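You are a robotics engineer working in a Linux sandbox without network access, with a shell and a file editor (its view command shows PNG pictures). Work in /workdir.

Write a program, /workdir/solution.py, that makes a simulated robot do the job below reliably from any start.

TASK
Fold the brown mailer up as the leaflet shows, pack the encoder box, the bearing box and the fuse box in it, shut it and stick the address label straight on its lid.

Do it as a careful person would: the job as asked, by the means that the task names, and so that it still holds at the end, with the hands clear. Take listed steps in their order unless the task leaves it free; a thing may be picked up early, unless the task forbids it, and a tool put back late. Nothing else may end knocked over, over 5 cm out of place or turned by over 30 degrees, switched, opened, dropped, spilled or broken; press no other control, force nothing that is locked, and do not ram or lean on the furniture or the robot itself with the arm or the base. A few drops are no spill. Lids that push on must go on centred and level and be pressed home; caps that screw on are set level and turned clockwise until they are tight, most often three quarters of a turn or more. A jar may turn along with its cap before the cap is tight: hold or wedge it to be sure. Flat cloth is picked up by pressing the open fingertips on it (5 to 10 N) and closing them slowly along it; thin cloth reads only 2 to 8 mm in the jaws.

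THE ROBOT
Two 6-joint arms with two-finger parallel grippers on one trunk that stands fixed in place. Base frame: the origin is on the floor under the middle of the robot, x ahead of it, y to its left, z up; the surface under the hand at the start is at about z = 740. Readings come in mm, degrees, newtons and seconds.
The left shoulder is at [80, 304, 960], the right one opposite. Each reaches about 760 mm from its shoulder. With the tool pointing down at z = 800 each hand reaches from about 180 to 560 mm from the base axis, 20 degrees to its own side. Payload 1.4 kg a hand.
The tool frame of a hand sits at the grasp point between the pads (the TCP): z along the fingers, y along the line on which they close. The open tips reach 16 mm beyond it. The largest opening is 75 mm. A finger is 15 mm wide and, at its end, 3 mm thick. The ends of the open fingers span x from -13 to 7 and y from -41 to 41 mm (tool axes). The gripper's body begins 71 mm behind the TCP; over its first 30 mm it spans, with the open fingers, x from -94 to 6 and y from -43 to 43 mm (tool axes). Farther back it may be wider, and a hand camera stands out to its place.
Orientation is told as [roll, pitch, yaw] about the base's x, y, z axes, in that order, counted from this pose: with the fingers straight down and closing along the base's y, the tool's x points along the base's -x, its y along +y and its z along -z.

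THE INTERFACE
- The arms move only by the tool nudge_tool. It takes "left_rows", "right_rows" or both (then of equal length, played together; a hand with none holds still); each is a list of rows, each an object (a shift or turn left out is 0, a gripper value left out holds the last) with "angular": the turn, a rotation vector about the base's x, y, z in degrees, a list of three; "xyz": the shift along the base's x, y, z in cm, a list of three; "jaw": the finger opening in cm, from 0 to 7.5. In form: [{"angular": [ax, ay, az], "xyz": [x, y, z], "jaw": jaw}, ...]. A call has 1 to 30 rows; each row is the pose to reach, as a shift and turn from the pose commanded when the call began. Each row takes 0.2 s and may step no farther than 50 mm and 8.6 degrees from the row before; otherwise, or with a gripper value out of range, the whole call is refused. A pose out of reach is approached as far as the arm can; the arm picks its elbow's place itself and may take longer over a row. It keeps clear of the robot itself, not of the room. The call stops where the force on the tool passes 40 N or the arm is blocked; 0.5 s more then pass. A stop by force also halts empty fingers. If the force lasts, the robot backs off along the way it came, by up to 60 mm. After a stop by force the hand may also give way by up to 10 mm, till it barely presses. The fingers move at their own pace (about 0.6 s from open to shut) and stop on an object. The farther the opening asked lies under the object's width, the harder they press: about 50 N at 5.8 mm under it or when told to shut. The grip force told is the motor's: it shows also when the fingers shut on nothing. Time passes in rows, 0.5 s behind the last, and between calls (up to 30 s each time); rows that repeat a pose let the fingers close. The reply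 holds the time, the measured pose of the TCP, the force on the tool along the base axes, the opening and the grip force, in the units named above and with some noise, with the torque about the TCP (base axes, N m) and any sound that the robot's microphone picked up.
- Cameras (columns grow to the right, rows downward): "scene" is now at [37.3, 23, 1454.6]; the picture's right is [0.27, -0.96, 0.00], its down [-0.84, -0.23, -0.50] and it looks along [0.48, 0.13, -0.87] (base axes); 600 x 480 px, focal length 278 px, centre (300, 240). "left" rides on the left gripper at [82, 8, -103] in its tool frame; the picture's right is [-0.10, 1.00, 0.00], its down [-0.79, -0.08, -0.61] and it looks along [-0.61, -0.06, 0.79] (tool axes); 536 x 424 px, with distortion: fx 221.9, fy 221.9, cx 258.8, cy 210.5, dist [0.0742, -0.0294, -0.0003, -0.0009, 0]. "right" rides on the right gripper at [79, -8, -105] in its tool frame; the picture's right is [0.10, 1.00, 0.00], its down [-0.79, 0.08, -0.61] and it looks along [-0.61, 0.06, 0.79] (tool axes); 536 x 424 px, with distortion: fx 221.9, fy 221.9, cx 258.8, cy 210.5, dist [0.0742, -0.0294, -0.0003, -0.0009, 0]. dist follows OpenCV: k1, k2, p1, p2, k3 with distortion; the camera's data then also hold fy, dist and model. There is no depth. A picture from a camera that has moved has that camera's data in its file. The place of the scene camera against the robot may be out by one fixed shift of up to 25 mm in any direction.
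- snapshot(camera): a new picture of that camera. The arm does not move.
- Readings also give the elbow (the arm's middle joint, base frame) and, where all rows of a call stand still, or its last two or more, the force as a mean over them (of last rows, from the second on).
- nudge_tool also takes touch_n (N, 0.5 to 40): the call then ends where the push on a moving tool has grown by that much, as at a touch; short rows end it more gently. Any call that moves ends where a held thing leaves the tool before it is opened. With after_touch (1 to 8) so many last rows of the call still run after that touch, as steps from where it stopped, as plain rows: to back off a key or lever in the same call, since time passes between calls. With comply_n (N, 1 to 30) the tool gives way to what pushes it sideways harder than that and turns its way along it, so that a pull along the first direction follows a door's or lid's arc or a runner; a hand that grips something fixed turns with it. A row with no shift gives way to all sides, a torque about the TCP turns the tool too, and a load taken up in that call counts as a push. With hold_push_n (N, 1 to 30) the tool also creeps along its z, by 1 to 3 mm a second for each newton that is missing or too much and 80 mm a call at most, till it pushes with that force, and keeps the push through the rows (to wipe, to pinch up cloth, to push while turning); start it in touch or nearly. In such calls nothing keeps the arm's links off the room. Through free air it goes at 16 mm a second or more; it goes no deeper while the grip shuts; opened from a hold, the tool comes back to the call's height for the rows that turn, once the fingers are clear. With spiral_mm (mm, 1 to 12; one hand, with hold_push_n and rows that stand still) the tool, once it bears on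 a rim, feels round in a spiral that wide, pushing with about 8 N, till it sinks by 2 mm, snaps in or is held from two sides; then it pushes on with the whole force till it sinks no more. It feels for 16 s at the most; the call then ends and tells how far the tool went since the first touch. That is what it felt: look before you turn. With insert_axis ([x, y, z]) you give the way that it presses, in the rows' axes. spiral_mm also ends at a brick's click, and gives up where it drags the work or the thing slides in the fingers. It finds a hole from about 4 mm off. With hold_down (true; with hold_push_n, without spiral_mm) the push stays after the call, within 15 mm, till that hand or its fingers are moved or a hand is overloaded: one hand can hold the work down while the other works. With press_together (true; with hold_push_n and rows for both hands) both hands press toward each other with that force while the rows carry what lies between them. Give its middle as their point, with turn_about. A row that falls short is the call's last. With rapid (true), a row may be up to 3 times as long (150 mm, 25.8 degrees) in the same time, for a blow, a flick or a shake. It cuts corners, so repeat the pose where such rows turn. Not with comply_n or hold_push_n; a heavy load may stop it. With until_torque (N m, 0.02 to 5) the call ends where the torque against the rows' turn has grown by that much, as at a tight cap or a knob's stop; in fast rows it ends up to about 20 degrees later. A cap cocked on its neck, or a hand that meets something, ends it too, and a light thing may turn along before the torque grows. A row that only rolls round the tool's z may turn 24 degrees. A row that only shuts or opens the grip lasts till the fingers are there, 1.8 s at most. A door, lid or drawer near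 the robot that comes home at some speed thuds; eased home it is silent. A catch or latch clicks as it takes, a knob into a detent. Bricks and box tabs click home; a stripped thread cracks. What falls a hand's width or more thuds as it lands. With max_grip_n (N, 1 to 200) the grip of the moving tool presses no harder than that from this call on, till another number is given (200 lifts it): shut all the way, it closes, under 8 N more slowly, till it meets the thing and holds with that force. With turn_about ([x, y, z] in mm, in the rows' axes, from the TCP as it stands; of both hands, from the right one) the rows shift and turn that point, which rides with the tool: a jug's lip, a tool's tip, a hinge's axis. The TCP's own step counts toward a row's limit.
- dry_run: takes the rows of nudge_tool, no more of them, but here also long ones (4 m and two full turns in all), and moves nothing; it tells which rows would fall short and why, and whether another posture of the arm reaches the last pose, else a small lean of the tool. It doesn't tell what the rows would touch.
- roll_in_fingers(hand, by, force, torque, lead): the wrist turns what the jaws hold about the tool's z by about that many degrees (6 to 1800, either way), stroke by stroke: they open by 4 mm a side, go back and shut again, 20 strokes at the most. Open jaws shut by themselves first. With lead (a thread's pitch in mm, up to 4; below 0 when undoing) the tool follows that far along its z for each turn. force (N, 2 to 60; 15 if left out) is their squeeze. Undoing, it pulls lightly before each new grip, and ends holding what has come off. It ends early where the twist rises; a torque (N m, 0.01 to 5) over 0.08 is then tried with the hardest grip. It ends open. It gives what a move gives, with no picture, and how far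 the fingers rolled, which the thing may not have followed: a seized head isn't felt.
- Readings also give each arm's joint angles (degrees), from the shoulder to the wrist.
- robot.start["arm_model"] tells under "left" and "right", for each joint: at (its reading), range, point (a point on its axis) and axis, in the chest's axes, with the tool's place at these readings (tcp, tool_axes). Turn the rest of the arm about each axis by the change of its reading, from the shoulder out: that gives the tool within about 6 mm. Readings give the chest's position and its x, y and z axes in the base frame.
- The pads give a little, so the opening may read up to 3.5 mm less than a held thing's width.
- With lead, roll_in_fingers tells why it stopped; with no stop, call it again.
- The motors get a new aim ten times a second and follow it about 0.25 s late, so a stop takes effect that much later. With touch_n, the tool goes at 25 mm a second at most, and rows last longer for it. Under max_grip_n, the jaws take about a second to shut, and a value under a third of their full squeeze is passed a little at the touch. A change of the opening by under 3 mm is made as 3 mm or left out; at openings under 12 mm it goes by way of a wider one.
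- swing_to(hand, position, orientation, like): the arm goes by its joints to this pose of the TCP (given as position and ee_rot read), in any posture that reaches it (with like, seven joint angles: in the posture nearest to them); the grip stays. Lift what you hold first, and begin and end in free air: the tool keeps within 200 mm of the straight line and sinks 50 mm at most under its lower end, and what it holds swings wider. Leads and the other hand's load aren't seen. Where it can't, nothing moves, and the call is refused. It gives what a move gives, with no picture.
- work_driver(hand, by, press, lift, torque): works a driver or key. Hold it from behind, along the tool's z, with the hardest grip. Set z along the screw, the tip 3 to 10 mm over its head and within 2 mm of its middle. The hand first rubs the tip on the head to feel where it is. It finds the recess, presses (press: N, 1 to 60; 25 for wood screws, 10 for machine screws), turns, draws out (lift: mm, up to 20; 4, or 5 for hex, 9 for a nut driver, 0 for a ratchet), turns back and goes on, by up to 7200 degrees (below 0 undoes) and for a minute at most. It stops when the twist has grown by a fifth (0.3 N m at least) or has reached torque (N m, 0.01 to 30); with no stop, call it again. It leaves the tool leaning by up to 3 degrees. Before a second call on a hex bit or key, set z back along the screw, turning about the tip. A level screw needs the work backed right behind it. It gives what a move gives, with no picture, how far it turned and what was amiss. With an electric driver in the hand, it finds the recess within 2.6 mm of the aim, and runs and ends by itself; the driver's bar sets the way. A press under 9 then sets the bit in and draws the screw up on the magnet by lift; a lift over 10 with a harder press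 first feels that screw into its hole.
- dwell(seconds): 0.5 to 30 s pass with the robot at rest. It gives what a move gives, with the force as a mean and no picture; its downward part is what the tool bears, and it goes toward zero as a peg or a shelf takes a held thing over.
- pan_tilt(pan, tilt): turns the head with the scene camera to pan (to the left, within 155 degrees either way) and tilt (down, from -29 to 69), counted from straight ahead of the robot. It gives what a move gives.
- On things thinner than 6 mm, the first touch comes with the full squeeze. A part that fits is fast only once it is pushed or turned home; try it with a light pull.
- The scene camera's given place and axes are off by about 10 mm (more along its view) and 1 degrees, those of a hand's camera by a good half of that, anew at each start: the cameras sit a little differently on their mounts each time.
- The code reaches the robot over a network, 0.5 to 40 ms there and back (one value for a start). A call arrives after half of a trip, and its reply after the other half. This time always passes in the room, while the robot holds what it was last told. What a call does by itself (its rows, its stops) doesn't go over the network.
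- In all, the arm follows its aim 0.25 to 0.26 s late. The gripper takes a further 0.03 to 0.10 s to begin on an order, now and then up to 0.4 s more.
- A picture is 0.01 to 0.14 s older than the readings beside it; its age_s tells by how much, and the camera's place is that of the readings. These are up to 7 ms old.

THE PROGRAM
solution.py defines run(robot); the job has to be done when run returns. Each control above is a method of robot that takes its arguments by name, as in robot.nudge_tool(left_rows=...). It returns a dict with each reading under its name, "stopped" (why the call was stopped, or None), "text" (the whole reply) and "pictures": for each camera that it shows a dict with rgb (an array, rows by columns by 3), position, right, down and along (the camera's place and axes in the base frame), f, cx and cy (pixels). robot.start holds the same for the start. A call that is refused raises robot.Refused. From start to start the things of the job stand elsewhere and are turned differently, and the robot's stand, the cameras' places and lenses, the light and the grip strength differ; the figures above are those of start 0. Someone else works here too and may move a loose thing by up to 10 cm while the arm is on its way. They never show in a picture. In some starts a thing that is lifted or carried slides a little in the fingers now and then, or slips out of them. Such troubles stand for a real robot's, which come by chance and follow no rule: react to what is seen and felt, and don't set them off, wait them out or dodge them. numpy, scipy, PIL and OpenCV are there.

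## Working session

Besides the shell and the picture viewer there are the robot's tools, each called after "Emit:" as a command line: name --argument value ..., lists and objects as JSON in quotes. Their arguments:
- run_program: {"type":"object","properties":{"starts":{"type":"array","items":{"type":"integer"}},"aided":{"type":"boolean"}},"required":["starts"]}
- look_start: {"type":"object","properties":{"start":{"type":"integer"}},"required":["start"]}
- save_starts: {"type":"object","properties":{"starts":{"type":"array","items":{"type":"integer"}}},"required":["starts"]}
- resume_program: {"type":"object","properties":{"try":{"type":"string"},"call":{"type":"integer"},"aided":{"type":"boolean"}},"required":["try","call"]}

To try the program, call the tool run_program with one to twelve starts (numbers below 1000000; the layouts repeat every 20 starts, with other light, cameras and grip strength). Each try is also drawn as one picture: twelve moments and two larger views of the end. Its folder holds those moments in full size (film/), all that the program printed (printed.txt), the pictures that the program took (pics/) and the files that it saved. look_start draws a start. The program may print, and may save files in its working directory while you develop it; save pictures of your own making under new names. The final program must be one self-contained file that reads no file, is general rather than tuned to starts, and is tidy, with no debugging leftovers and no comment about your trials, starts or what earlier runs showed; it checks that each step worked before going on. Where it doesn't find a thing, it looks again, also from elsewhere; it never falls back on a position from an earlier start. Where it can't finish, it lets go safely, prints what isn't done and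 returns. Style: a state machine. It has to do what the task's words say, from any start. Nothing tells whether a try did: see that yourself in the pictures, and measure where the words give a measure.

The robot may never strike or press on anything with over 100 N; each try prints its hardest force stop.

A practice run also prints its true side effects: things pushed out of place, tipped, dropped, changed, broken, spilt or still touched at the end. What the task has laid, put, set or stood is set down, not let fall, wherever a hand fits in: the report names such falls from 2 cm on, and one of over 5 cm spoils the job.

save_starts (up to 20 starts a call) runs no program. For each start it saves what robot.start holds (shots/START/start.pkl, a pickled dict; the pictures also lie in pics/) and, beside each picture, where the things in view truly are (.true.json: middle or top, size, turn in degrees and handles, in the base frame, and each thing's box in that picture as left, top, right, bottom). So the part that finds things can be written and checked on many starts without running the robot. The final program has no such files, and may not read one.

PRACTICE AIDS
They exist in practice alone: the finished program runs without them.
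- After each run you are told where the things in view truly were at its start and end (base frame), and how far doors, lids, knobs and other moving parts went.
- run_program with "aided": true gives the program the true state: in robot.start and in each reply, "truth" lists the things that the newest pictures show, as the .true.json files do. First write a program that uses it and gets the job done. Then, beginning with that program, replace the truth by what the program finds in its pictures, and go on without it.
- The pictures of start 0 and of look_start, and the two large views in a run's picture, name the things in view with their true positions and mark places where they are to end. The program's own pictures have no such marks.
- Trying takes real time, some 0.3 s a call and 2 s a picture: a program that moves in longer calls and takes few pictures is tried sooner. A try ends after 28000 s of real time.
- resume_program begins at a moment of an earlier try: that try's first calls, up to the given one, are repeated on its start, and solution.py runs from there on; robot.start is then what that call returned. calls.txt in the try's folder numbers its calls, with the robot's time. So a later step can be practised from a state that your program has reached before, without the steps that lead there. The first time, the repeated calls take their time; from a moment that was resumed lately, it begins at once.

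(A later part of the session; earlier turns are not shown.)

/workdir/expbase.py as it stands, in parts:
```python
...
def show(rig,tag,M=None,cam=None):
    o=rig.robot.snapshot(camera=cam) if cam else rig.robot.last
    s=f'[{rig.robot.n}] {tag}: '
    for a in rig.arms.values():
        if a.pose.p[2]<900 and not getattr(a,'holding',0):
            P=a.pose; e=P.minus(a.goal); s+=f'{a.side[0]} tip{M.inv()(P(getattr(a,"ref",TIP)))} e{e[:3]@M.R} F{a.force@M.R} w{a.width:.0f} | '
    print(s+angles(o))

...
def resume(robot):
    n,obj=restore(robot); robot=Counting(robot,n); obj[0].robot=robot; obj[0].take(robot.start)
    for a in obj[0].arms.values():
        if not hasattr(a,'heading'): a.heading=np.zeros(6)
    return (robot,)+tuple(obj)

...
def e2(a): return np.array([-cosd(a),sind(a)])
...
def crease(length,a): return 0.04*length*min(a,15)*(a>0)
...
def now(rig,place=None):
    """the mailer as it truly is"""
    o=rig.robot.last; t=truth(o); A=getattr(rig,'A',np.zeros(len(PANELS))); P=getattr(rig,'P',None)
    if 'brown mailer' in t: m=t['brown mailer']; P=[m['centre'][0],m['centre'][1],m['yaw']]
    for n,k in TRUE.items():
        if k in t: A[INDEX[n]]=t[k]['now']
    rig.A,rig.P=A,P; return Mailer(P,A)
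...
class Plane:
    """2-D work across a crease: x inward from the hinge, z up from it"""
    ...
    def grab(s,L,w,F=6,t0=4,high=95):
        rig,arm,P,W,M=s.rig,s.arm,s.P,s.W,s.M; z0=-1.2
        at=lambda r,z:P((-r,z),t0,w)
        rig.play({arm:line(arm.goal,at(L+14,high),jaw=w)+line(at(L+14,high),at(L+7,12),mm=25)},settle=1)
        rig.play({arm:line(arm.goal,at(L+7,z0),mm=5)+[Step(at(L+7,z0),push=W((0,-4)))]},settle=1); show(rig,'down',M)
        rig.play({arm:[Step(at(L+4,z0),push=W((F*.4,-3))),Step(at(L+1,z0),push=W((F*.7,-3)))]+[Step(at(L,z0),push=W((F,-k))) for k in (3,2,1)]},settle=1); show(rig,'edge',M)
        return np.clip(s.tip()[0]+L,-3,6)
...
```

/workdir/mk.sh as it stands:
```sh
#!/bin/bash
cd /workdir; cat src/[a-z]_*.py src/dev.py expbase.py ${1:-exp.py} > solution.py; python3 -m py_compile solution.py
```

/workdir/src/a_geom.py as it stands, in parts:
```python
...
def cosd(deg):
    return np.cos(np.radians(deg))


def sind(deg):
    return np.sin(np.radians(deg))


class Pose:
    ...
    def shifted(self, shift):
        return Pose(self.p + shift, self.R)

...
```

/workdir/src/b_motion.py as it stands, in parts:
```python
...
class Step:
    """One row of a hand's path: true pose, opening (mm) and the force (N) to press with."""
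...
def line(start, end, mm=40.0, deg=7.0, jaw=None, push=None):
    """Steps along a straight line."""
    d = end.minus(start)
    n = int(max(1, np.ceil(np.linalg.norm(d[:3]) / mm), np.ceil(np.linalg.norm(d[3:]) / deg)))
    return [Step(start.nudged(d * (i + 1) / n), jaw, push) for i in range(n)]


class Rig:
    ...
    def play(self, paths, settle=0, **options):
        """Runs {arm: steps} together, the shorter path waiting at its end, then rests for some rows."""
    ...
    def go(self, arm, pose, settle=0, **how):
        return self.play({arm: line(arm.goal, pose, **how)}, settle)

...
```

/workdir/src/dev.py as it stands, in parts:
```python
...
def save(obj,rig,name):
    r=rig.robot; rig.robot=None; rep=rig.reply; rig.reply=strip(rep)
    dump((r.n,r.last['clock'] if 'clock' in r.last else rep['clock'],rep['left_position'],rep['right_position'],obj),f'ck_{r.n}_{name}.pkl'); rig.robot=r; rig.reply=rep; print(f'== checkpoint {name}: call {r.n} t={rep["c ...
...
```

```bash
cd /workdir && cat src/a_geom.py src/b_motion.py
```

```text
import copy

import cv2
import numpy as np
from scipy.optimize import least_squares
from scipy.spatial.transform import Rotation

X, Y, Z = np.eye(3)
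SIDES = ("left", "right")


# ------------------------------------------------------------------ geometry

def unit(v):
    v = np.asarray(v, float)
    return v / np.linalg.norm(v, axis=-1, keepdims=True)


def turn(rotvec):
    """Matrix of a rotation vector in degrees."""
    return cv2.Rodrigues(np.radians(np.asarray(rotvec, float)))[0]


def rotvec(R):
    return Rotation.from_matrix(R).as_rotvec(degrees=True)


def wrap(deg, period=360.0):
    return (deg + period / 2) % period - period / 2


def cosd(deg):
    return np.cos(np.radians(deg))


def sind(deg):
    return np.sin(np.radians(deg))


class Pose:
    """A rigid frame: origin p (mm) and axes R (columns)."""

    def __init__(self, p=(0, 0, 0), R=np.eye(3)):
        self.p = np.array(p, float)
        self.R = np.array(R, float)

    def __mul__(self, other):
        return Pose(self.p + self.R @ other.p, self.R @ other.R)

    def __call__(self, points):
        return np.asarray(points, float) @ self.R.T + self.p

    def inv(self):
        return Pose(-self.R.T @ self.p, self.R.T)

    def shifted(self, shift):
        return Pose(self.p + shift, self.R)

    def nudged(self, six):
        return Pose(self.p + six[:3], turn(six[3:6]) @ self.R)

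    def minus(self, other):
        return np.r_[self.p - other.p, rotvec(self.R @ other.R.T)]

    def toward(self, other, share):
        return self.nudged(other.minus(self) * share)

    @property
    def yaw(self):
        return np.degrees(np.arctan2(self.R[1, 0], self.R[0, 0]))


def flat_pose(x, y, z, yaw):
    return Pose((x, y, z), turn(Z * yaw))


FINGERS_DOWN = np.diag([-1.0, 1.0, -1.0])


def from_rpy(rpy):
    return Rotation.from_euler("xyz", rpy, degrees=True).as_matrix() @ FINGERS_DOWN


def tool_axes(along, camera_side):
    """Tool axes with the fingers along one direction and the camera toward another."""
    z = unit(along)
    y = unit(np.cross(z, camera_side))
    return np.column_stack([np.cross(y, z), y, z])


# ---------------------------------------------------------------- kinematics

JOINT_MIN = np.array([-148, -88, 15, -88, 2, -118.0])
JOINT_MAX = np.array([173, 118, 175, 88, 178, 118.0])
UPPER_ARM, FOREARM, WRIST = 264.0, np.array([245.0, 0, 60]), 74.0
WRIST_TO_TCP = np.array([44.0, 0, 166.3])
TOOL_AT_ZERO = np.array([[0, 0, 1], [0, 1, 0], [-1, 0, 0.0]])


class Linkage:
    """One arm's kinematics; joint angles in degrees as the robot reads them."""

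    def __init__(self, side):
        self.sign = 1 if side == "right" else -1
        self.root = np.array([60.0, -300.0 * self.sign, 960.0])

    def chain(self, q):
        """The tool's pose, and a point and the axis of each joint."""
        s = self.sign
        R1 = turn(Z * s * q[0])
        R2 = R1 @ turn(Y * q[1])
        R3 = R2 @ turn(Y * (q[2] - 90))
        R4 = R3 @ turn(Y * q[3])
        R5 = R4 @ turn(Z * s * (90 - q[4]))
        R = R5 @ turn(X * s * q[5]) @ TOOL_AT_ZERO
        shoulder = self.root + 20 * R1[:, 0]
        elbow = shoulder + UPPER_ARM * R2[:, 2]
        bend = elbow + R3 @ FOREARM
        wrist = bend + WRIST * R4[:, 0]
        points = np.array([self.root, shoulder, elbow, bend, wrist, wrist])
        axes = np.array([s * Z, R1[:, 1], R1[:, 1], R1[:, 1], -s * R4[:, 2], s * R5[:, 0]])
        return Pose(wrist + R @ WRIST_TO_TCP, R), points, axes

    def forward(self, q):
        return self.chain(q)[0]

    def inverse(self, pose):
        """Joint angles for a pose; beyond reach the elbow's angle comes out under its limit."""
        d = pose.p - pose.R @ WRIST_TO_TCP - self.root
        azimuth = np.degrees(np.arctan2(d[1], d[0]))
        R = turn(-Z * azimuth) @ pose.R
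        swing = np.degrees(np.arcsin(np.clip(R[1, 2], -1, 1)))
        pitch = wrap(np.degrees(np.arctan2(-R[2, 2], R[0, 2])) - 90) + 90
        out = np.hypot(d[0], d[1]) - 20 - WRIST * cosd(pitch)
        up = d[2] + WRIST * sind(pitch)
        fore = np.linalg.norm(FOREARM)
        c = (out ** 2 + up ** 2 - UPPER_ARM ** 2 - fore ** 2) / (2 * UPPER_ARM * fore)
        bend = np.arccos(np.clip(c, -1, 1))
        q2 = np.degrees(np.arctan2(out, up) - np.arctan2(fore * np.sin(bend), UPPER_ARM + fore * np.cos(bend)))
        q3 = np.degrees(bend + np.arctan2(FOREARM[2], FOREARM[0]))
        M = (turn(Y * pitch) @ turn(Z * swing)).T @ R
        roll = np.degrees(np.arctan2(M[1, 0], -M[2, 0]))
        s = self.sign
        return np.array([s * azimuth, q2, q3 - 100 * max(c - 1, 0), pitch - q2 - q3 + 90, 90 - s * swing, s * roll])

    def jacobian(self, q):
        """Metres of the TCP per radian of each joint."""
        pose, points, axes = self.chain(q)
        return np.cross(axes, (pose.p - points) / 1000).T


def hand_parts(width):
    """The hand as convex clouds of points in its tool's axes: two fingers, body, wrist and camera."""
    block = lambda xs, ys, zs: np.array([(x, y, z) for x in xs for y in ys for z in zs], float)
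    finger = np.vstack([block((-9, 7), (0, 3), (16,)), block((-32, 7), (0, 6), (-14,)), block((-75, 7), (0, 25), (-53, -70))])
    return [(finger + Y * width / 2) * [1, s, 1] for s in (-1, 1)] + [
        block((-94, -44, 8), (-55, 0, 55), (-60, -101)), block((-80, -8), (-36, 36), (-101, -200)),
        block((60, 110), (-30, 30), (-90, -135))]

# -------------------------------------------------------------------- motion

PLAY = np.array([0.42, 0.6, 0.95, 1.27, 1.03, 0.82])     # degrees by which friction holds each joint back
PLAY_PER_LOAD = np.array([0.0, 0.1, 0.0, 0.0, 0.0, 0.0])
DROOP = np.array([0.0, -0.25, -0.08, 0.0, 0.0, 0.0])
STIFFNESS = np.array([80.0, 80, 80, 10, 10, 10])         # N m per radian
BACKLASH = np.array([0.18, 0.01, 0.0, 0.02, 0.06, 0.03])
FLEX = 0.07                                              # the links' give, as a share of the motors'
SAG = np.array([0.0, 0.06, 0.03, 0.35, 0.5, 0.1])        # degrees per N m of the arm's own weight
MASSES = np.array([1.5, 1.0, 0.45, 0.4, 0.75])
ROW_MM, ROW_DEG, MAX_ROWS = 48.0, 8.3, 30

# What calibration finds for each arm: joint offsets, the shift and turn of its root, those of its camera.
USUAL_ERRORS = np.r_[np.zeros(10), -0.93, np.zeros(7)]
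ERROR_SPREAD = np.r_[1, 0.4, 0.4, 4, 2, 4, 15, 8, 8, 0.25, 0.25, 0.25, 5, 5, 5, 0.5, 0.5, 0.5]


class Step:
    """One row of a hand's path: true pose, opening (mm) and the force (N) to press with."""

    def __init__(self, pose, jaw=None, push=None):
        self.pose, self.jaw, self.push = pose, jaw, np.zeros(3) if push is None else push


class Arm:
    def __init__(self, side, reading):
        self.side = side
        self.link = Linkage(side)
        self.errors = USUAL_ERRORS.copy()
        self.read(reading)
        self.command = self.link.forward(self.q)
        self.mount = self.command.inv() * View(reading["pictures"][side]).pose
        self.cast = None
        self.heading = np.zeros(6)
        self.goal = self.pose
        self.jaw = self.width

    def read(self, reading):
        get = lambda name: reading[f"{self.side}_{name}"]
        self.q = self.link.inverse(Pose(get("position"), from_rpy(get("ee_rot"))))
        self.force = np.array(get("ft_force"))
        self.width = get("grip_width")
        self.squeeze = get("gripper_force")

    def weight(self, q):
        """The torque (N m) of the arm's own weight at each joint."""
        pose, points, axes = self.link.chain(q)
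        centres = np.vstack([(points[1:5] + points[2:]) / 2, pose([-35, 0, -95])])
        torques = np.cross((centres - points[:, None]) / 1000, -9.81 * Z) @ axes[..., None]
        return np.triu(torques[..., 0], -1) @ MASSES

    def root(self, errors):
        R = turn(errors[9:12])
        return Pose(self.link.root + errors[6:9] - R @ self.link.root, R)

    def tool(self, joints, errors):
        return self.root(errors) * self.link.forward(joints + errors[:6])

    def camera(self, joints, errors):
        return self.tool(joints, errors) * self.mount.nudged(errors[12:])

    @property
    def joints(self):
        """The joint readings with what the gears and links give way."""
        lead = self.link.inverse(self.command) - self.q
        return self.q + SAG * self.weight(self.q) - BACKLASH * np.clip(lead / PLAY, -1, 1) - FLEX * lead

    @property
    def pose(self):
        return self.tool(self.joints, self.errors)

    def joints_for(self, pose):
        q = self.link.inverse(self.root(self.errors).inv() * pose) - self.errors[:6]
        return q - SAG * self.weight(q)

    def margin(self, pose):
        """Degrees left to the nearest joint limit; below zero the pose is out of reach."""
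        q = self.joints_for(pose)
        return min((q - JOINT_MIN).min(), (JOINT_MAX - q).min())

    def solids(self):
        """The hand and the forearm as convex clouds of points."""
        pose, points = self.pose, self.link.chain(self.q)[1]
        cube = np.array([(x, y, z) for x in (-1, 1) for y in (-1, 1) for z in (-1, 1)]) * 42
        links = [np.vstack([a + cube, b + cube]) for a, b in zip(points[1:4], points[2:5])]
        return [pose(part) for part in hand_parts(self.width)] + links

    def commands(self, steps):
        """Poses to command so that the joints, held back by friction, follow the steps."""
        q, poses = self.q.copy(), []
        for step in steps:
            wanted = self.joints_for(step.pose)
            moving = np.abs(wanted - q) > 0.2
            self.heading = np.where(moving, np.sign(wanted - q), 0.7 * self.heading)
            q = np.where(moving, wanted, q)
            torque = self.link.jacobian(wanted).T @ step.push
            play = PLAY + PLAY_PER_LOAD * np.abs(torque - self.weight(wanted))
            aim = wanted + DROOP + self.heading * BACKLASH + (1 + FLEX) * (self.heading * play + np.degrees(torque / STIFFNESS))
            poses.append(self.link.forward(np.clip(aim, JOINT_MIN + 0.5, JOINT_MAX - 0.5)))
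        return poses


def line(start, end, mm=40.0, deg=7.0, jaw=None, push=None):
    """Steps along a straight line."""
    d = end.minus(start)
    n = int(max(1, np.ceil(np.linalg.norm(d[:3]) / mm), np.ceil(np.linalg.norm(d[3:]) / deg)))
    return [Step(start.nudged(d * (i + 1) / n), jaw, push) for i in range(n)]


class Rig:
    """Both arms, moved by true poses."""

    def __init__(self, robot):
        self.robot = robot
        self.arms = {side: Arm(side, robot.start) for side in SIDES}
        self.left, self.right = self.arms["left"], self.arms["right"]
        self.reply = robot.start

    def take(self, reply):
        self.reply = reply
        for arm in self.arms.values():
            arm.read(reply)

    def play(self, paths, settle=0, **options):
        """Runs {arm: steps} together, the shorter path waiting at its end, then rests for some rows."""
        count = max(len(steps) for steps in paths.values()) + settle
        tracks = {}
        for arm, steps in paths.items():
            aims = list(zip(arm.commands(steps), (step.jaw for step in steps)))
            tracks[arm] = [(arm.command, None)] + aims + aims[-1:] * (count - len(steps))
            arm.goal = steps[-1].pose
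        rows = []
        for i in range(count):
            gaps = [track[i + 1][0].minus(track[i][0]) for track in tracks.values()]
            parts = int(max(max(np.linalg.norm(g[:3]) / ROW_MM, np.linalg.norm(g[3:]) / ROW_DEG) for g in gaps)) + 1
            for k in range(1, parts + 1):
                rows.append({arm: (track[i][0].toward(track[i + 1][0], k / parts), track[i + 1][1])
                             for arm, track in tracks.items()})
        for first in range(0, len(rows), MAX_ROWS):
            if not self.send(rows[first:first + MAX_ROWS], options):
                return False
        return True

    def send(self, rows, options):
        arguments = dict(options)
        for arm in rows[0]:
            sent = arguments[f"{arm.side}_rows"] = []
            for row in rows:
                pose, jaw = row[arm]
                d = pose.minus(arm.command)
                sent.append({"xyz": (d[:3] / 10).tolist(), "angular": d[3:].tolist()})
                if jaw is not None:
                    sent[-1]["jaw"] = jaw / 10
                    arm.jaw = jaw
        self.take(self.robot.nudge_tool(**arguments))
        whole = not self.reply["stopped"] and "short" not in self.reply["text"]
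        for arm in rows[0]:
            arm.command = rows[-1][arm][0] if whole else arm.link.forward(arm.q)
            if not whole:
                arm.goal = arm.pose
        if not whole:
            print("call cut short:", self.reply["stopped"], [t for t in self.reply["text"].split("\n") if "short" in t])
        return whole

    def resync(self, arm):
        """After a stop the robot sets its own command: finds it again by rocking the joints in free air."""
        middle, misses = arm.link.inverse(arm.command), []
        for sway in (-2.5, 2.5):
            aim = middle + sway * np.array([0.5, -0.8, 1, -1, 1, 1])
            halfway = arm.command.toward(arm.link.forward(aim), 0.5)
            self.send([{arm: (pose, None)} for pose in [halfway] + [arm.link.forward(aim)] * 3], {})
            misses.append(arm.q + DROOP - aim)
        arm.command = arm.link.forward(aim + np.mean(misses, 0))
        arm.goal = arm.pose

    def go(self, arm, pose, settle=0, **how):
        return self.play({arm: line(arm.goal, pose, **how)}, settle)

    def look(self, arm):
        """A picture from a hand's camera, placed by the calibration, with the arms masked out."""
        view = View(self.robot.snapshot(camera=arm.side)["pictures"][arm.side], arm.cast)
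        view.pose, view.joints = arm.camera(arm.joints, arm.errors), arm.joints
        for other in self.arms.values():
            for solid in other.solids()[:3 if other is arm else None]:
                view.hide(solid, 5)
        return view
```

```bash
cd /workdir && cat src/c_camera.py src/d_mailer.py src/e_fit.py src/dev.py vt.py exp.py p.sh; ls runs | tail -5
```

```text
# ------------------------------------------------------------------- cameras

CARD_WARMTH = 0.28      # by how much log(red / blue) of the card exceeds the table's


def colour_cast(warmth, light):
    """The table's warmth in a picture that shows both the table and the card."""
    counts = np.histogram(warmth[light > np.percentile(light, 55)], np.arange(-0.3, 0.9, 0.01))[0]
    counts = np.convolve(counts, [1, 2, 3, 2, 1], "same").astype(float)
    shift = round(CARD_WARMTH * 100)
    return (counts[:-shift] * counts[shift:]).argmax() * 0.01 - 0.295


class View:
    """A picture with its lens and the pose of its camera."""

    def __init__(self, picture, cast=None):
        self.rgb = np.asarray(picture["rgb"])
        u, _, v = np.linalg.svd(np.column_stack([picture["right"], picture["down"], picture["along"]]))
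        self.pose = Pose(picture["position"], u @ v)
        self.f = np.array([picture["f"], picture.get("fy", picture["f"])], float)
        self.c = np.array([picture["cx"], picture["cy"]], float)
        self.dist = np.array(picture.get("dist", np.zeros(5)), float)
        self.soft = cv2.GaussianBlur(self.rgb.astype(np.float32), (0, 0), 0.8) + 1
        self.light = self.soft.mean(-1)
        self.warmth = np.log(self.soft[..., 0] / self.soft[..., 2])
        self.cast = float(colour_cast(self.warmth, self.light) if cast is None else cast)
        self.tint = (self.warmth - self.cast) / CARD_WARMTH         # 0 on the table, 1 on the card
        self.brown = self.soft[..., 0] - self.soft[..., 2] * float(np.exp(self.cast))
        self.shade = self.light / np.percentile(self.light, 85)
        self.open = np.ones_like(self.light)
        self.doubt = np.array([1.2] * 3 + [0.2] * 3)                # of the camera's pose: mm and degrees

    def hide(self, cloud, margin):
        """Marks the part of the picture that a convex thing covers."""
        ahead = (cloud - self.pose.p) @ self.pose.R[:, 2] > 5
        if ahead.sum() >= 3:
            hull = cv2.convexHull(np.clip(self.project(cloud[ahead]), -3000, 3000).astype(np.int32))
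            cv2.fillConvexPoly(self.open, hull, 0)
            cv2.polylines(self.open, [hull], True, 0, 2 * margin)

    def card(self):
        """At half size: 1 where the picture shows card, -1 where it shows something else, 0 where it cannot tell."""
        vote = np.clip(3 * self.tint - 1.5, -1, 1) * np.clip(self.shade * 6 - 0.8, 0, 1) * self.open
        vote[self.tint > 3.2] = 0
        return vote[::2, ::2]

    def at(self, pose):
        other = copy.copy(self)
        other.pose = pose
        return other

    def project(self, points):
        local = (np.asarray(points, float) - self.pose.p) @ self.pose.R
        depth = np.maximum(local[..., 2], 1.0)
        x, y = local[..., 0] / depth, local[..., 1] / depth
        r2 = np.minimum(x * x + y * y, 2.6)
        k1, k2, p1, p2, k3 = self.dist
        gain = 1 + r2 * (k1 + r2 * (k2 + r2 * k3))
        return np.stack([x * gain + 2 * p1 * x * y + p2 * (r2 + 2 * x * x),
                         y * gain + p1 * (r2 + 2 * y * y) + 2 * p2 * x * y], -1) * self.f + self.c

    def rays(self, pixels):
        pixels = np.asarray(pixels, float)
        lens = np.array([[self.f[0], 0, self.c[0]], [0, self.f[1], self.c[1]], [0, 0, 1]])
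        flat = cv2.undistortPointsIter(pixels.reshape(-1, 1, 2), lens, self.dist, None, None, (3, 30, 1e-6))
        flat = flat.reshape(pixels.shape)
        return np.concatenate([flat, np.ones_like(flat[..., :1])], -1) @ self.pose.R.T

    def on_level(self, pixels, z):
        rays = self.rays(pixels)
        return self.pose.p + rays * (z - self.pose.p[2]) / rays[..., 2:]

    def inside(self, pixels, border=3):
        height, width = self.light.shape
        return ((pixels >= border) & (pixels < [width - border, height - border])).all(-1)

    def sees(self, points, pixels):
        local = (points - self.pose.p) @ self.pose.R
        return self.inside(pixels) & (local[..., 2] > 0.55 * np.linalg.norm(local, axis=-1))


def sample(image, pixels, outside=np.nan):
    pixels = np.asarray(pixels, np.float32)
    grid = pixels if pixels.ndim == 3 else pixels[None]
    values = cv2.remap(image, grid[..., 0], grid[..., 1], cv2.INTER_LINEAR, borderValue=(outside,) * 4)
    return values if pixels.ndim == 3 else values[0]



# ---------------------------------------------------------------- the mailer
# Its frame lies in the middle of its floor's upper face: x along its length, y toward the lid.
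# Panels are drawn where they lie in the flat blank; -1 names its left side and +1 its right.

TABLE, CARD = 740.0, 3.0
HALF_DEPTH, HALF_LENGTH, WALL = 46.5, 88.2, 73.0
EAR_HINGE, WING_HINGE, INNER_HINGE, INNER_END = 85.0, 77.0, 168.1, 239.5
LID_HINGE, TUCK_HINGE = 119.4, 209.1
EAR = [(85, 49.7), (123, 49.7), (126.7, 53.5), (126.7, 102), (101.5, 116.5), (85, 117.7)]
WING = [(77, 122), (90, 124), (105, 130), (120, 140), (133, 153), (140.7, 161), (140.7, 180.5), (77, 202.5)]


class Panel:
    def __init__(self, name, parent, hinge, out, outline):
        self.name, self.parent = name, parent
        self.hinge = np.array([*hinge, -CARD / 2])
        self.out = np.array(out, float)
        self.outline = np.array(outline, float)
        if cv2.contourArea(self.outline.astype(np.float32), True) < 0:
            self.outline = self.outline[::-1]


def across(half):
    """An outline that is the same left and right."""
    return half + [(-x, y) for x, y in half[::-1]]


def side_panels(s):
    strip = lambda half: [(s * x, y) for x, y in half] + [(s * x, -y) for x, y in half[::-1]]
    return [
        Panel(("outer", s), "floor", (s * HALF_LENGTH, 0), s * X, strip([(88.2, 48), (161.5, 48)])),
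        Panel(("top", s), ("outer", s), (s * 161.2, 0), s * X, strip([(161.2, 44), (168.1, 43.7)])),
        Panel(("inner", s), ("top", s), (s * INNER_HINGE, 0), s * X,
              strip([(168.1, 43.6), (239.4, 41.1), (239.4, 9), (243, 7)])),
        Panel(("ear", s, -1), ("wall", -1), (s * EAR_HINGE, 0), s * X, [(s * x, -y) for x, y in EAR]),
        Panel(("ear", s, 1), ("wall", 1), (s * EAR_HINGE, 0), s * X, [(s * x, y) for x, y in EAR]),
        Panel(("wing", s), "lid", (s * WING_HINGE, 0), s * X, [(s * x, y) for x, y in WING])]


PANELS = [
    Panel("floor", None, (0, 0), X, across([(88.2, -46.5), (88.2, 46.5)])),
    Panel(("wall", -1), "floor", (0, -HALF_DEPTH), -Y, across([(85, -46.5), (85, -119), (11, -119), (8, -111), (1, -108)])),
    Panel(("wall", 1), "floor", (0, HALF_DEPTH), Y, across([(85, 46.5), (85, 119.4)])),
    Panel("lid", ("wall", 1), (0, LID_HINGE), Y, across([(77.4, 119.4), (77.4, 209.6)])),
    Panel("tuck", "lid", (0, TUCK_HINGE), Y, across([(72, 209.1), (71, 257), (69, 264), (64, 271), (57, 275)])),
] + side_panels(-1) + side_panels(1)
INDEX = {panel.name: i for i, panel in enumerate(PANELS)}


def rim_samples(spacing=4.0, phase=0.5):
    """Points on the panels' borders, the outward direction at each and the panel it belongs to."""
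    points, outward, owner = [], [], []
    for i, panel in enumerate(PANELS):
        for a, b in zip(panel.outline, np.roll(panel.outline, -1, 0)):
            n = int(np.linalg.norm(b - a) / spacing) + (phase == 0)
            for k in range(n):
                points.append([*(a + (b - a) * (k + phase) / n), -CARD / 2])
                outward.append(unit([b[1] - a[1], a[0] - b[0], 0]))
                owner.append(i)
    return np.array(points), np.array(outward), np.array(owner)


def panel_map():
    """For each half millimetre of the flat blank, the panel there, or -1."""
    chart = np.full((1200, 1200), -1, np.int16)
    for i, panel in enumerate(PANELS):
        cv2.fillPoly(chart, [np.round((panel.outline + 300) * 32).astype(np.int32)], i, shift=4)
    return chart


RIM, RIM_OUT, RIM_PANEL = rim_samples()
CORNERS, _, CORNER_PANEL = rim_samples(45.0, 0.0)
PANEL_MAP = panel_map()


class Mailer:
    """Where the mailer lies and how far each of its creases is bent."""

    def __init__(self, place, angles=None):
        self.place = np.array(place, float)
        self.angles = np.zeros(len(PANELS)) if angles is None else np.array(angles, float)
        self.pose = flat_pose(place[0], place[1], TABLE + CARD, place[2])
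        self.frames = [self.pose]
        for panel, angle in zip(PANELS[1:], self.angles[1:]):
            R = turn(np.array([panel.out[1], -panel.out[0], 0]) * angle)
            self.frames.append(self.frames[INDEX[panel.parent]] * Pose(panel.hinge - R @ panel.hinge, R))
        self.origins = np.array([frame.p for frame in self.frames])
        self.axes = np.array([frame.R for frame in self.frames])

    def __getitem__(self, name):
        return self.angles[INDEX[name]]

    def frame(self, name):
        return self.frames[INDEX[name]]

    def bent(self, changes):
        angles = self.angles.copy()
        for name, angle in changes.items():
            angles[INDEX[name]] = angle
        return Mailer(self.place, angles)

    def locate(self, points, owners):
        return self.origins[owners] + np.einsum("nij,nj->ni", self.axes[owners], points)

    def changed(self, change):
        return Mailer(self.place + change[:3], self.angles + change[3:])

    def silhouette(self, view):
        """The pixels that it covers, at half size."""
        mask = np.zeros_like(view.light[::2, ::2], np.uint8)
        pixels = np.round(np.clip(view.project(self.locate(CORNERS, CORNER_PANEL)), -4000, 4000) * 8).astype(np.int32)
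        for i in range(len(PANELS)):
            cv2.fillPoly(mask, [pixels[CORNER_PANEL == i]], 1, shift=4)
        return mask > 0

    def covers(self, eye, rays, faces=(0, -CARD)):
        """Which rays from the eye meet the card."""
        start = np.einsum("pij,pi->pj", self.axes, eye - self.origins)[:, None]
        way = rays @ self.axes
        hit = np.zeros(len(rays), bool)
        for z in faces:
            reach = (z - start[..., 2]) / (way[..., 2] + 1e-9)
            cell = np.clip((start[..., :2] + way[..., :2] * reach[..., None] + 300) * 2 + 0.5, 0, 1199).astype(int)
            hit |= ((PANEL_MAP[cell[..., 1], cell[..., 0]] == np.arange(len(PANELS))[:, None]) & (reach > 0)).any(0)
        return hit


class Contour:
    """The points at which a view should see the card against something else."""

    def __init__(self, view, mailer):
        axes = mailer.axes[RIM_PANEL]
        eye = np.einsum("nij,ni->nj", axes, view.pose.p - mailer.origins[RIM_PANEL]) - RIM
        face = -np.sign(eye[:, 2] * (eye * RIM_OUT).sum(1))
        points = RIM + Z * face[:, None] * CARD / 2
        world = mailer.locate(points, RIM_PANEL)
        pixels = view.project(world)
        tangent = view.project(mailer.locate(points + np.cross(Z, RIM_OUT), RIM_PANEL)) - pixels
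        normal = unit(np.c_[-tangent[:, 1], tangent[:, 0]] + 1e-9)
        inward = view.project(mailer.locate(points - 0.2 * RIM_OUT - Z * face[:, None] * 0.2, RIM_PANEL)) - pixels
        normal *= -np.sign((normal * inward).sum(1, keepdims=True))
        keep = np.nonzero(view.sees(world, pixels) & (np.linalg.norm(tangent, axis=1) > 0.12))[0]
        for gap in (2.0, 5.0):
            if len(keep):
                keep = keep[~mailer.covers(view.pose.p, view.rays(pixels[keep] + gap * normal[keep]))]
        self.index, self.points, self.owners = keep, points[keep], RIM_PANEL[keep]
        self.pixels, self.normal = pixels[keep], normal[keep]
        self.weight = np.minimum(np.linalg.norm(tangent[keep], axis=1), 1) ** 0.5

    def select(self, chosen):
        for name, values in list(vars(self).items()):
            setattr(self, name, values[chosen])
        return self

    def match(self, view, reach):
        """Moves each pixel to the nearby border of the card's colour, and drops those that find none."""
        offsets = np.arange(-reach - 2, reach + 2.01, 0.5)
        strips = self.pixels[:, None] + self.normal[:, None] * offsets[:, None]
        brown, tint, shade, free = (sample(image, strips, 0) for image in (view.brown, view.tint, view.shade, view.open))
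        step = brown[:, :-6] - brown[:, 6:]
        strength = np.clip(tint[:, :-8], 0, 1) - np.clip(tint[:, 8:], 0, 1)
        strength[(np.minimum(free[:, 8:], free[:, :-8]) < 1) | (shade[:, 8:] < 0.3)] = 0
        best = (strength * (1 - 0.3 * (offsets[4:-4] / (reach + 1)) ** 2)).argmax(1)
        step = np.where(np.abs(np.arange(step.shape[1]) - 1 - best[:, None]) <= 4, step, 0)
        weight = np.maximum(step - 0.7 * step.max(1, keepdims=True), 0) + 1e-9
        self.pixels = self.pixels + self.normal * ((weight * offsets[3:-3]).sum(1) / weight.sum(1))[:, None]
        return self.select(strength[np.arange(len(best)), best] > 0.4)

    def misses(self, view, mailer):
        return ((view.project(mailer.locate(self.points, self.owners)) - self.pixels) * self.normal).sum(1)


# ------------------------------------------------- fitting it to the pictures

PIXEL_NOISE = 2.0       # of one border point, allowing for the errors that its neighbours share


def doubts(shift=0.0, yaw=0.0, angles=()):
    """The spread of the mailer's place and of the named creases' angles."""
    doubt = np.r_[shift, shift, yaw, np.zeros(len(PANELS))]
    for name in angles:
        doubt[3 + INDEX[name]] = angles[name]
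    return doubt


def slopes(function, x, step=0.05):
    value = function(x)
    return value, np.column_stack([(function(x + step * way) - value) / step for way in np.eye(len(x))])


def robust_step(misses, J, x, spread, scale):
    """The change of x that best removes the misses, outliers aside, and the information it rests on."""
    change = np.zeros(len(x))
    for _ in range(6):
        weight = 1 / (1 + ((misses + J @ change) / scale) ** 2)
        information = J.T @ (J * weight[:, None])
        change = -np.linalg.solve(information + np.diag(spread ** -2.0), J.T @ (misses * weight) + x / spread ** 2)
    return change, information


class Fit:
    """Lays the mailer onto some views, each unknown held near its guess by its spread."""

    def __init__(self, views, guess, doubt):
        self.given, self.guess, self.free = views, guess, np.nonzero(doubt)[0]
        self.spread = np.concatenate([doubt[self.free]] + [view.doubt for view in views])
        self.x = np.zeros(len(self.spread))
        self.search()
        for reach in (9, 6, 4, 3):
            self.refine(reach)
        self.mailer, self.views = self.state(self.x)

    def state(self, x):
        change = np.zeros(3 + len(PANELS))
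        change[self.free] = x[:len(self.free)]
        nudges = x[len(self.free):].reshape(-1, 6)
        return self.guess.changed(change), [v.at(v.pose.nudged(six)) for v, six in zip(self.given, nudges)]

    def search(self):
        """Tries the doubtful unknowns one by one for the silhouette that holds the most card."""
        votes = [view.card() for view in self.given]

        def score(x):
            mailer, views = self.state(x)
            held = sum(vote[mailer.silhouette(view)].sum() for vote, view in zip(votes, views))
            return held - 5 * ((x / self.spread) ** 2).sum()

        best = score(self.x)
        for share in (0.8, 0.4, 0.2, 0.1):
            for i in np.nonzero(self.spread * share > 0.7)[0]:
                tries = [self.x + np.eye(len(self.x))[i] * self.spread[i] * share * k for k in (-3, -2, -1, 1, 2, 3)]
                scores = [score(x) for x in tries]
                if max(scores) > best:
                    best, self.x = max(scores), tries[int(np.argmax(scores))]

    def refine(self, reach):
        mailer, views = self.state(self.x)
        expected = [Contour(view, mailer) for view in views]
        self.expected = sum(len(c.index) for c in expected)
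        self.contours = [c.match(view, reach) for c, view in zip(expected, views)]

        def misses(x):
            mailer, views = self.state(x)
            return np.concatenate([c.misses(v, mailer) * c.weight for c, v in zip(self.contours, views)]) / PIXEL_NOISE

        value, J = slopes(misses, self.x)
        change, self.information = robust_step(value, J, self.x, self.spread, reach / 4 / PIXEL_NOISE)
        self.x = self.x + change
        self.agreeing = int((np.abs(value + J @ change) * PIXEL_NOISE < 1).sum())

    def spread_left(self):
        """How uncertain the mailer's place and angles still are."""
        variance = np.diag(np.linalg.inv(self.information + np.diag(self.spread ** -2.0)))
        left = np.zeros(3 + len(PANELS))
        left[self.free] = np.sqrt(variance[:len(self.free)])
        return left


# --------------------------------------------------------------- calibration

FINGER_CORNERS = np.array([[5.1, -39.6, 16], [5.1, 39.6, 16]])      # the open fingers' points as their camera sees them


def find_fingertip(view, near):
    """The pixel of a dark finger's point near an expected pixel, or NaN."""
    x0, y0 = np.round(near).astype(int) - [30, 35]
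    patch = cv2.resize(view.light[y0:y0 + 75, x0:x0 + 60], None, fx=4, fy=4, interpolation=cv2.INTER_CUBIC)
    dark, bright = np.percentile(patch[-40:], 15), np.percentile(patch[:60], 50)
    labels = cv2.connectedComponents((patch < (dark + bright) / 2).astype(np.uint8))[1]
    roots = labels[-1][labels[-1] > 0]
    if bright > 1.8 * dark and len(roots):
        ys, xs = np.nonzero(labels == np.bincount(roots).argmax())
        top = ys.min()
        if top >= 4 and np.ptp(xs[ys < top + 30]) <= 70:
            return (np.array([xs[ys < top + 8].mean(), top - 0.5]) + 0.5) / 4 - 0.5 + [x0, y0]
    return np.full(2, np.nan)


class Sighting:
    """Where a hand's camera was against the flat blank, and how well the picture tells it."""

    def __init__(self, arm, view, blank):
        self.arm, self.joints, self.view = arm, view.joints, view
        fit = Fit([view], blank, doubts())
        self.camera, self.agreeing = blank.pose.inv() * fit.views[0].pose, fit.agreeing
        spread = np.linalg.inv(fit.information + 1e-4 * np.eye(6)) + np.diag([0.3] * 3 + [0.06] * 3) ** 2
        self.weight = np.linalg.cholesky(np.linalg.inv(spread)).T
        expected = view.at(arm.mount.nudged(arm.errors[12:])).project(FINGER_CORNERS)
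        self.tips = np.array([find_fingertip(view, pixel) for pixel in expected])

    def misses(self, errors, blank):
        tips = self.view.at(self.arm.mount.nudged(errors[12:])).project(FINGER_CORNERS) - self.tips
        pose = self.arm.camera(self.joints, errors).minus(blank.pose * self.camera)
        return np.r_[self.weight @ pose, np.nan_to_num(tips).ravel() / 1.5]


def calibrate(arms, sightings, blank):
    """Sets the arms' errors to agree with the sightings; returns the blank's place and the typical miss."""
    spread = np.r_[30, 30, 10, np.tile(ERROR_SPREAD, len(arms))]
    errors = lambda x: dict(zip(arms, x[3:].reshape(len(arms), -1) + USUAL_ERRORS))

    def misses(x):
        placed, each = Mailer(blank.place + x[:3]), errors(x)
        return np.concatenate([s.misses(each[s.arm], placed) for s in sightings])

    x = np.zeros(len(spread))
    for scale in (50, 10, 3, 2):
        value, J = slopes(misses, x)
        x = x + robust_step(value, J, x, spread, scale)[0]
    for arm in arms:
        arm.errors = errors(x)[arm]
    return Mailer(blank.place + x[:3]), float(np.median(np.abs(misses(x).reshape(-1, 10)[:, :6])))

import pickle, os, glob
np.set_printoptions(precision=1, suppress=True, linewidth=200)
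def truth(o): return {t['name'].replace('brown mailer ',''):t for t in o.get('truth',[])}
def mailer_truth(o):
    t=truth(o)['brown mailer']; return flat_pose(t['centre'][0],t['centre'][1],743,t['yaw'])
def strip(o): return {k:v for k,v in o.items() if k not in('pictures',)}
SHORT={'front wall':'F','back wall':'B','lid':'Lid','tuck flap':'T'}
for s_ in SIDES:
    for a_,b_ in (('outer wall','o'),('wall top','t'),('inner wall','i'),('front ear','fe'),('back ear','be'),('lid wing','w')): SHORT[f'{s_} {a_}']=s_[0].upper()+b_
def angles(o):
    t=truth(o); m=t.get('brown mailer')
    return (f"M{[round(x) for x in m['centre']]} {m['yaw']:.0f} t{m['tilt']:.0f} " if m else '')+' '.join(f"{v}={t[k]['now']:.0f}" for k,v in SHORT.items() if k in t and abs(t[k]['now'])>0.6)
class Counting:
    def __init__(s,robot,n=0): s._r=robot; s.n=n; s.start=robot.start; s.Refused=robot.Refused; s.last=robot.start
    def __getattr__(s,name):
        f=getattr(s._r,name)
        def call(**k):
            s.n+=1; o=f(**k); s.last=o
            for ln in o['text'].split('\n'):
                if any(w in ln.lower() for w in('sound','click','thud','heard')): print('   SOUND',s.n,ln[:150])
            return o
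        return call
def save(obj,rig,name):
    r=rig.robot; rig.robot=None; rep=rig.reply; rig.reply=strip(rep)
    dump((r.n,r.last['clock'] if 'clock' in r.last else rep['clock'],rep['left_position'],rep['right_position'],obj),f'ck_{r.n}_{name}.pkl'); rig.robot=r; rig.reply=rep; print(f'== checkpoint {name}: call {r.n} t={rep["clock"]}')
class Pk(pickle.Pickler):
    def persistent_id(s,o): return o.__name__ if isinstance(o,type) and globals().get(o.__name__) is o and o.__module__==Pose.__module__ else None
class Unp(pickle.Unpickler):
    def persistent_load(s,n): return globals()[n]
def dump(o,f):
    with open(f,'wb') as h: Pk(h).dump(o)
def undump(f): return Unp(open(f,'rb')).load()
def restore(robot):
    """the newest checkpoint whose clock and hands match robot.start"""
    st=robot.start
    if st.get('clock',1)==0: return None
    best=None
    for f in sorted(glob.glob('/workdir/runs/*/ck_*.pkl'),key=os.path.getmtime,reverse=True)[:150]:
        try: n,t,l,r,obj=Unp(open(f,'rb')).load()
        except Exception: continue
        e=np.abs(np.r_[l,r]-np.r_[st['left_position'],st['right_position']]).max()+min(abs(st['clock']-t),5)
        if best is None or e<best[0]-.3: best=e,f,n,obj
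    print('restored',best[1],round(best[0],1)); return best[2:]
from solution import *
import json,time,sys
def lv(f):
    f=f.replace('.png','').replace('.json',''); d=json.load(open(f+'.json')); d['rgb']=cv2.imread(f+'.png')[...,::-1].copy(); return View(d)
def last(k=-1): return sorted(glob.glob('/workdir/runs/*'))[k]
def sheet(ims,cols,out='v/a.png',scale=1):
    h=max(i.shape[0] for i in ims); w=max(i.shape[1] for i in ims)
    ims=[np.pad(i,((0,h-i.shape[0]),(0,w-i.shape[1]),(0,0))) for i in ims]
    while len(ims)%cols: ims.append(ims[0]*0)
    S=np.vstack([np.hstack(ims[i:i+cols]) for i in range(0,len(ims),cols)])
    cv2.imwrite(out,cv2.resize(S,None,fx=scale,fy=scale,interpolation=cv2.INTER_AREA if scale<1 else cv2.INTER_CUBIC)[...,::-1])
def gam(i,g=.7): return (255*(i/255.)**g).astype('u1')
def pic(f,crop=(130,90,470,360)):
    im=gam(cv2.imread(f)[...,::-1])
    if 'scene' in f: im=cv2.resize(im[crop[1]:crop[3],crop[0]:crop[2]],(536,424),interpolation=cv2.INTER_CUBIC)
    else: im=im[::-1,::-1]
    im=np.ascontiguousarray(im); cv2.putText(im,os.path.basename(f)[:-4],(4,416),0,.55,(255,255,0),2); return im
if __name__=='__main__':
    # vt.py run from to [cols] [scale]
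    a=sys.argv; d=last() if a[1]=='.' else glob.glob(f'/workdir/runs/{a[1]}*')[0]
    fs=[f for f in sorted(glob.glob(d+'/pics/*.png'),key=lambda f:int(os.path.basename(f).split('_')[0])) if int(a[2])<=int(os.path.basename(f).split('_')[0])<=int(a[3])]
    print(len(fs)); sheet([pic(f) for f in fs],int(a[4]) if len(a)>4 else 3,scale=float(a[5]) if len(a)>5 else .8)
def tru(s):
    o={}
    for c in('left','right','scene'):
        d=json.load(open(f'/workdir/shots/{s}/pics/000_{c}.true.json')); o.update({t['name']:t for t in d['things']})
    return o
def run(robot):
    robot,rig,M=resume(robot); L,R=rig.left,rig.right; R.holding=1
    rig.go(L,L.goal.shifted(M.R@[-170,0,40]))
    p=Plane(rig,L,now(rig).pose,[-164,-24],-X); p.crack(75.5,88,40)
    save((rig,M),rig,'crack')
    p=Plane(rig,L,now(rig).pose,[-88.2,-24],-X)
    curl2(p,[(8,22,0,4,2),(20,34,0,4,1.2),(24,50,5,4,1),(20,70,8,6,.7),(6,92,12,10,.5),(0,120,16,16,0),(0,166,18,18,0)],5)
    rig.go(L,L.goal.shifted(M.R@[-30,0,100]),mm=20,settle=1); show(rig,'free',M)
    save((rig,M),rig,'inner')
    if now(rig)['top',-1]<20: return
    m=now(rig); p=Plane(rig,L,m.pose,[-88.2,0],-X); p.crack(74.5+7*cosd(m['top',-1]),93,60,w=75)
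    rig.go(L,L.goal.shifted(M.R@[-30,0,-10]),mm=12); rig.go(L,L.goal.shifted(M.R@[-20,0,80]),settle=1); show(rig,'free',M)
    save((rig,M),rig,'outer')
    m=now(rig); p=Plane(rig,L,m.pose,[-88.2,0],-X); p.close(m['outer',-1],m['top',-1]+m['inner',-1])
    save((rig,M),rig,'closed')
#!/bin/bash
# p.sh [n lines] : printed text of the newest run without the holder's column
d=$(ls -d runs/*|tail -1); sed -E "s/\| ${H:-r} tip[^|]*//" $d/printed.txt | head -${1:-100}
034_start4
035_start4
036_start4
037_start4
038_start4
```

View /workdir/start0/pics/000_scene.png

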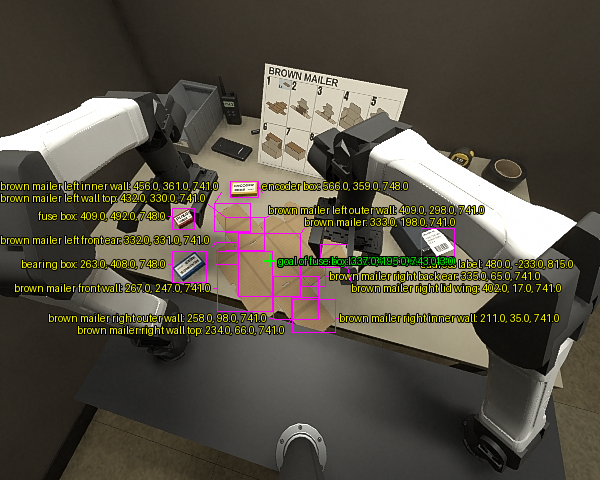

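```bash
cd /workdir && cat >> expbase.py <<'EOF'
def vclose(s,t1,t2,r=48,end=12):
    rig,arm,P,W,M=s.rig,s.arm,s.P,s.W,s.M
    def st(a,t,d,w,gap=0):
        c=73*e2(a)-1.5*e2(a+90); f=np.array([sind(t),-cosd(t)]); y=np.array([cosd(t),sind(t)])
        return Step(P(c+f*d-y*gap,t,w),jaw=w)
    t=45; w=54
    # the inner tip swings in on an arc about the top hinge
    def arc(b):
        d=r*sind(b-90-t); gap=w-r*cosd(b-90-t); return (t1,t,d,w,gap)
    b0=t1+t2-25
    S=st(*arc(b0)).pose
    rig.play({arm:line(arm.goal,S.shifted(Z*60+M.R@s.out*15),jaw=w)+line(S.shifted(Z*60+M.R@s.out*15),S,mm=20)},settle=1); show(rig,'ready',M)
    keys=np.array([arc(b0),arc((b0+148)/2),arc(148),(t1+10,45,20,w,0),(65,27,25,56,0),(90,2,32,56,0),(90,1,45,36,0),(90,0,52,end,0)],float)
    for k0,k1 in zip(keys,keys[1:]):
        rig.play({arm:[st(*(k0+(k1-k0)*x)) for x in np.arange(1,6)/5]},settle=1); show(rig,f'close{k1}',M)
    return st
EOF
cat > exp.py <<'EOF'
def run(robot):
    robot,rig,M=resume(robot); L,R=rig.left,rig.right; R.holding=1
    m=now(rig); p=Plane(rig,L,m.pose,[-88.2,0],-X)
    arm=L; P,W=p.P,p.W; n=lambda a:e2(a+90); w=75; F=6; top=60
    Lr=74.5+7*cosd(m['top',-1]); Lr=Lr-p.grab(Lr,w,high=110)
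    arc=lambda a:Step(P(e2(a)*Lr-n(a)*1.2,4,w),push=W(-e2(a)*F+n(a)*crease(93,a)/Lr))
    rig.play({arm:[arc(a) for a in np.linspace(4,top,int(top/4))]},settle=1); show(rig,f'lift{top}',p.M)
    rig.play({arm:[arc(a) for a in (50,40,30)]+[Step(P(e2(26)*(Lr+4),4,w))]},settle=1); show(rig,'off',p.M)
    rig.go(L,L.goal.shifted(p.M.R@[5,0,100]),settle=1); show(rig,'free',M)
    save((rig,M),rig,'outer')
    m=now(rig); p=Plane(rig,L,m.pose,[-88.2,0],-X); vclose(p,m['outer',-1],m['top',-1]+m['inner',-1])
    save((rig,M),rig,'closed')
    rig.play({arm:[Step(arm.goal,jaw=0)]},settle=3,max_grip_n=30); show(rig,'pinch',M,arm.side)
    rig.play({arm:[Step(arm.goal,jaw=30)]*2},settle=1,max_grip_n=200); show(rig,'open',M)
    rig.go(arm,arm.goal.shifted(Z*90),mm=20,settle=1); show(rig,'free',M,arm.side)
    save((rig,M),rig,'free')
EOF
./mk.sh
```

```text
(no output)
```

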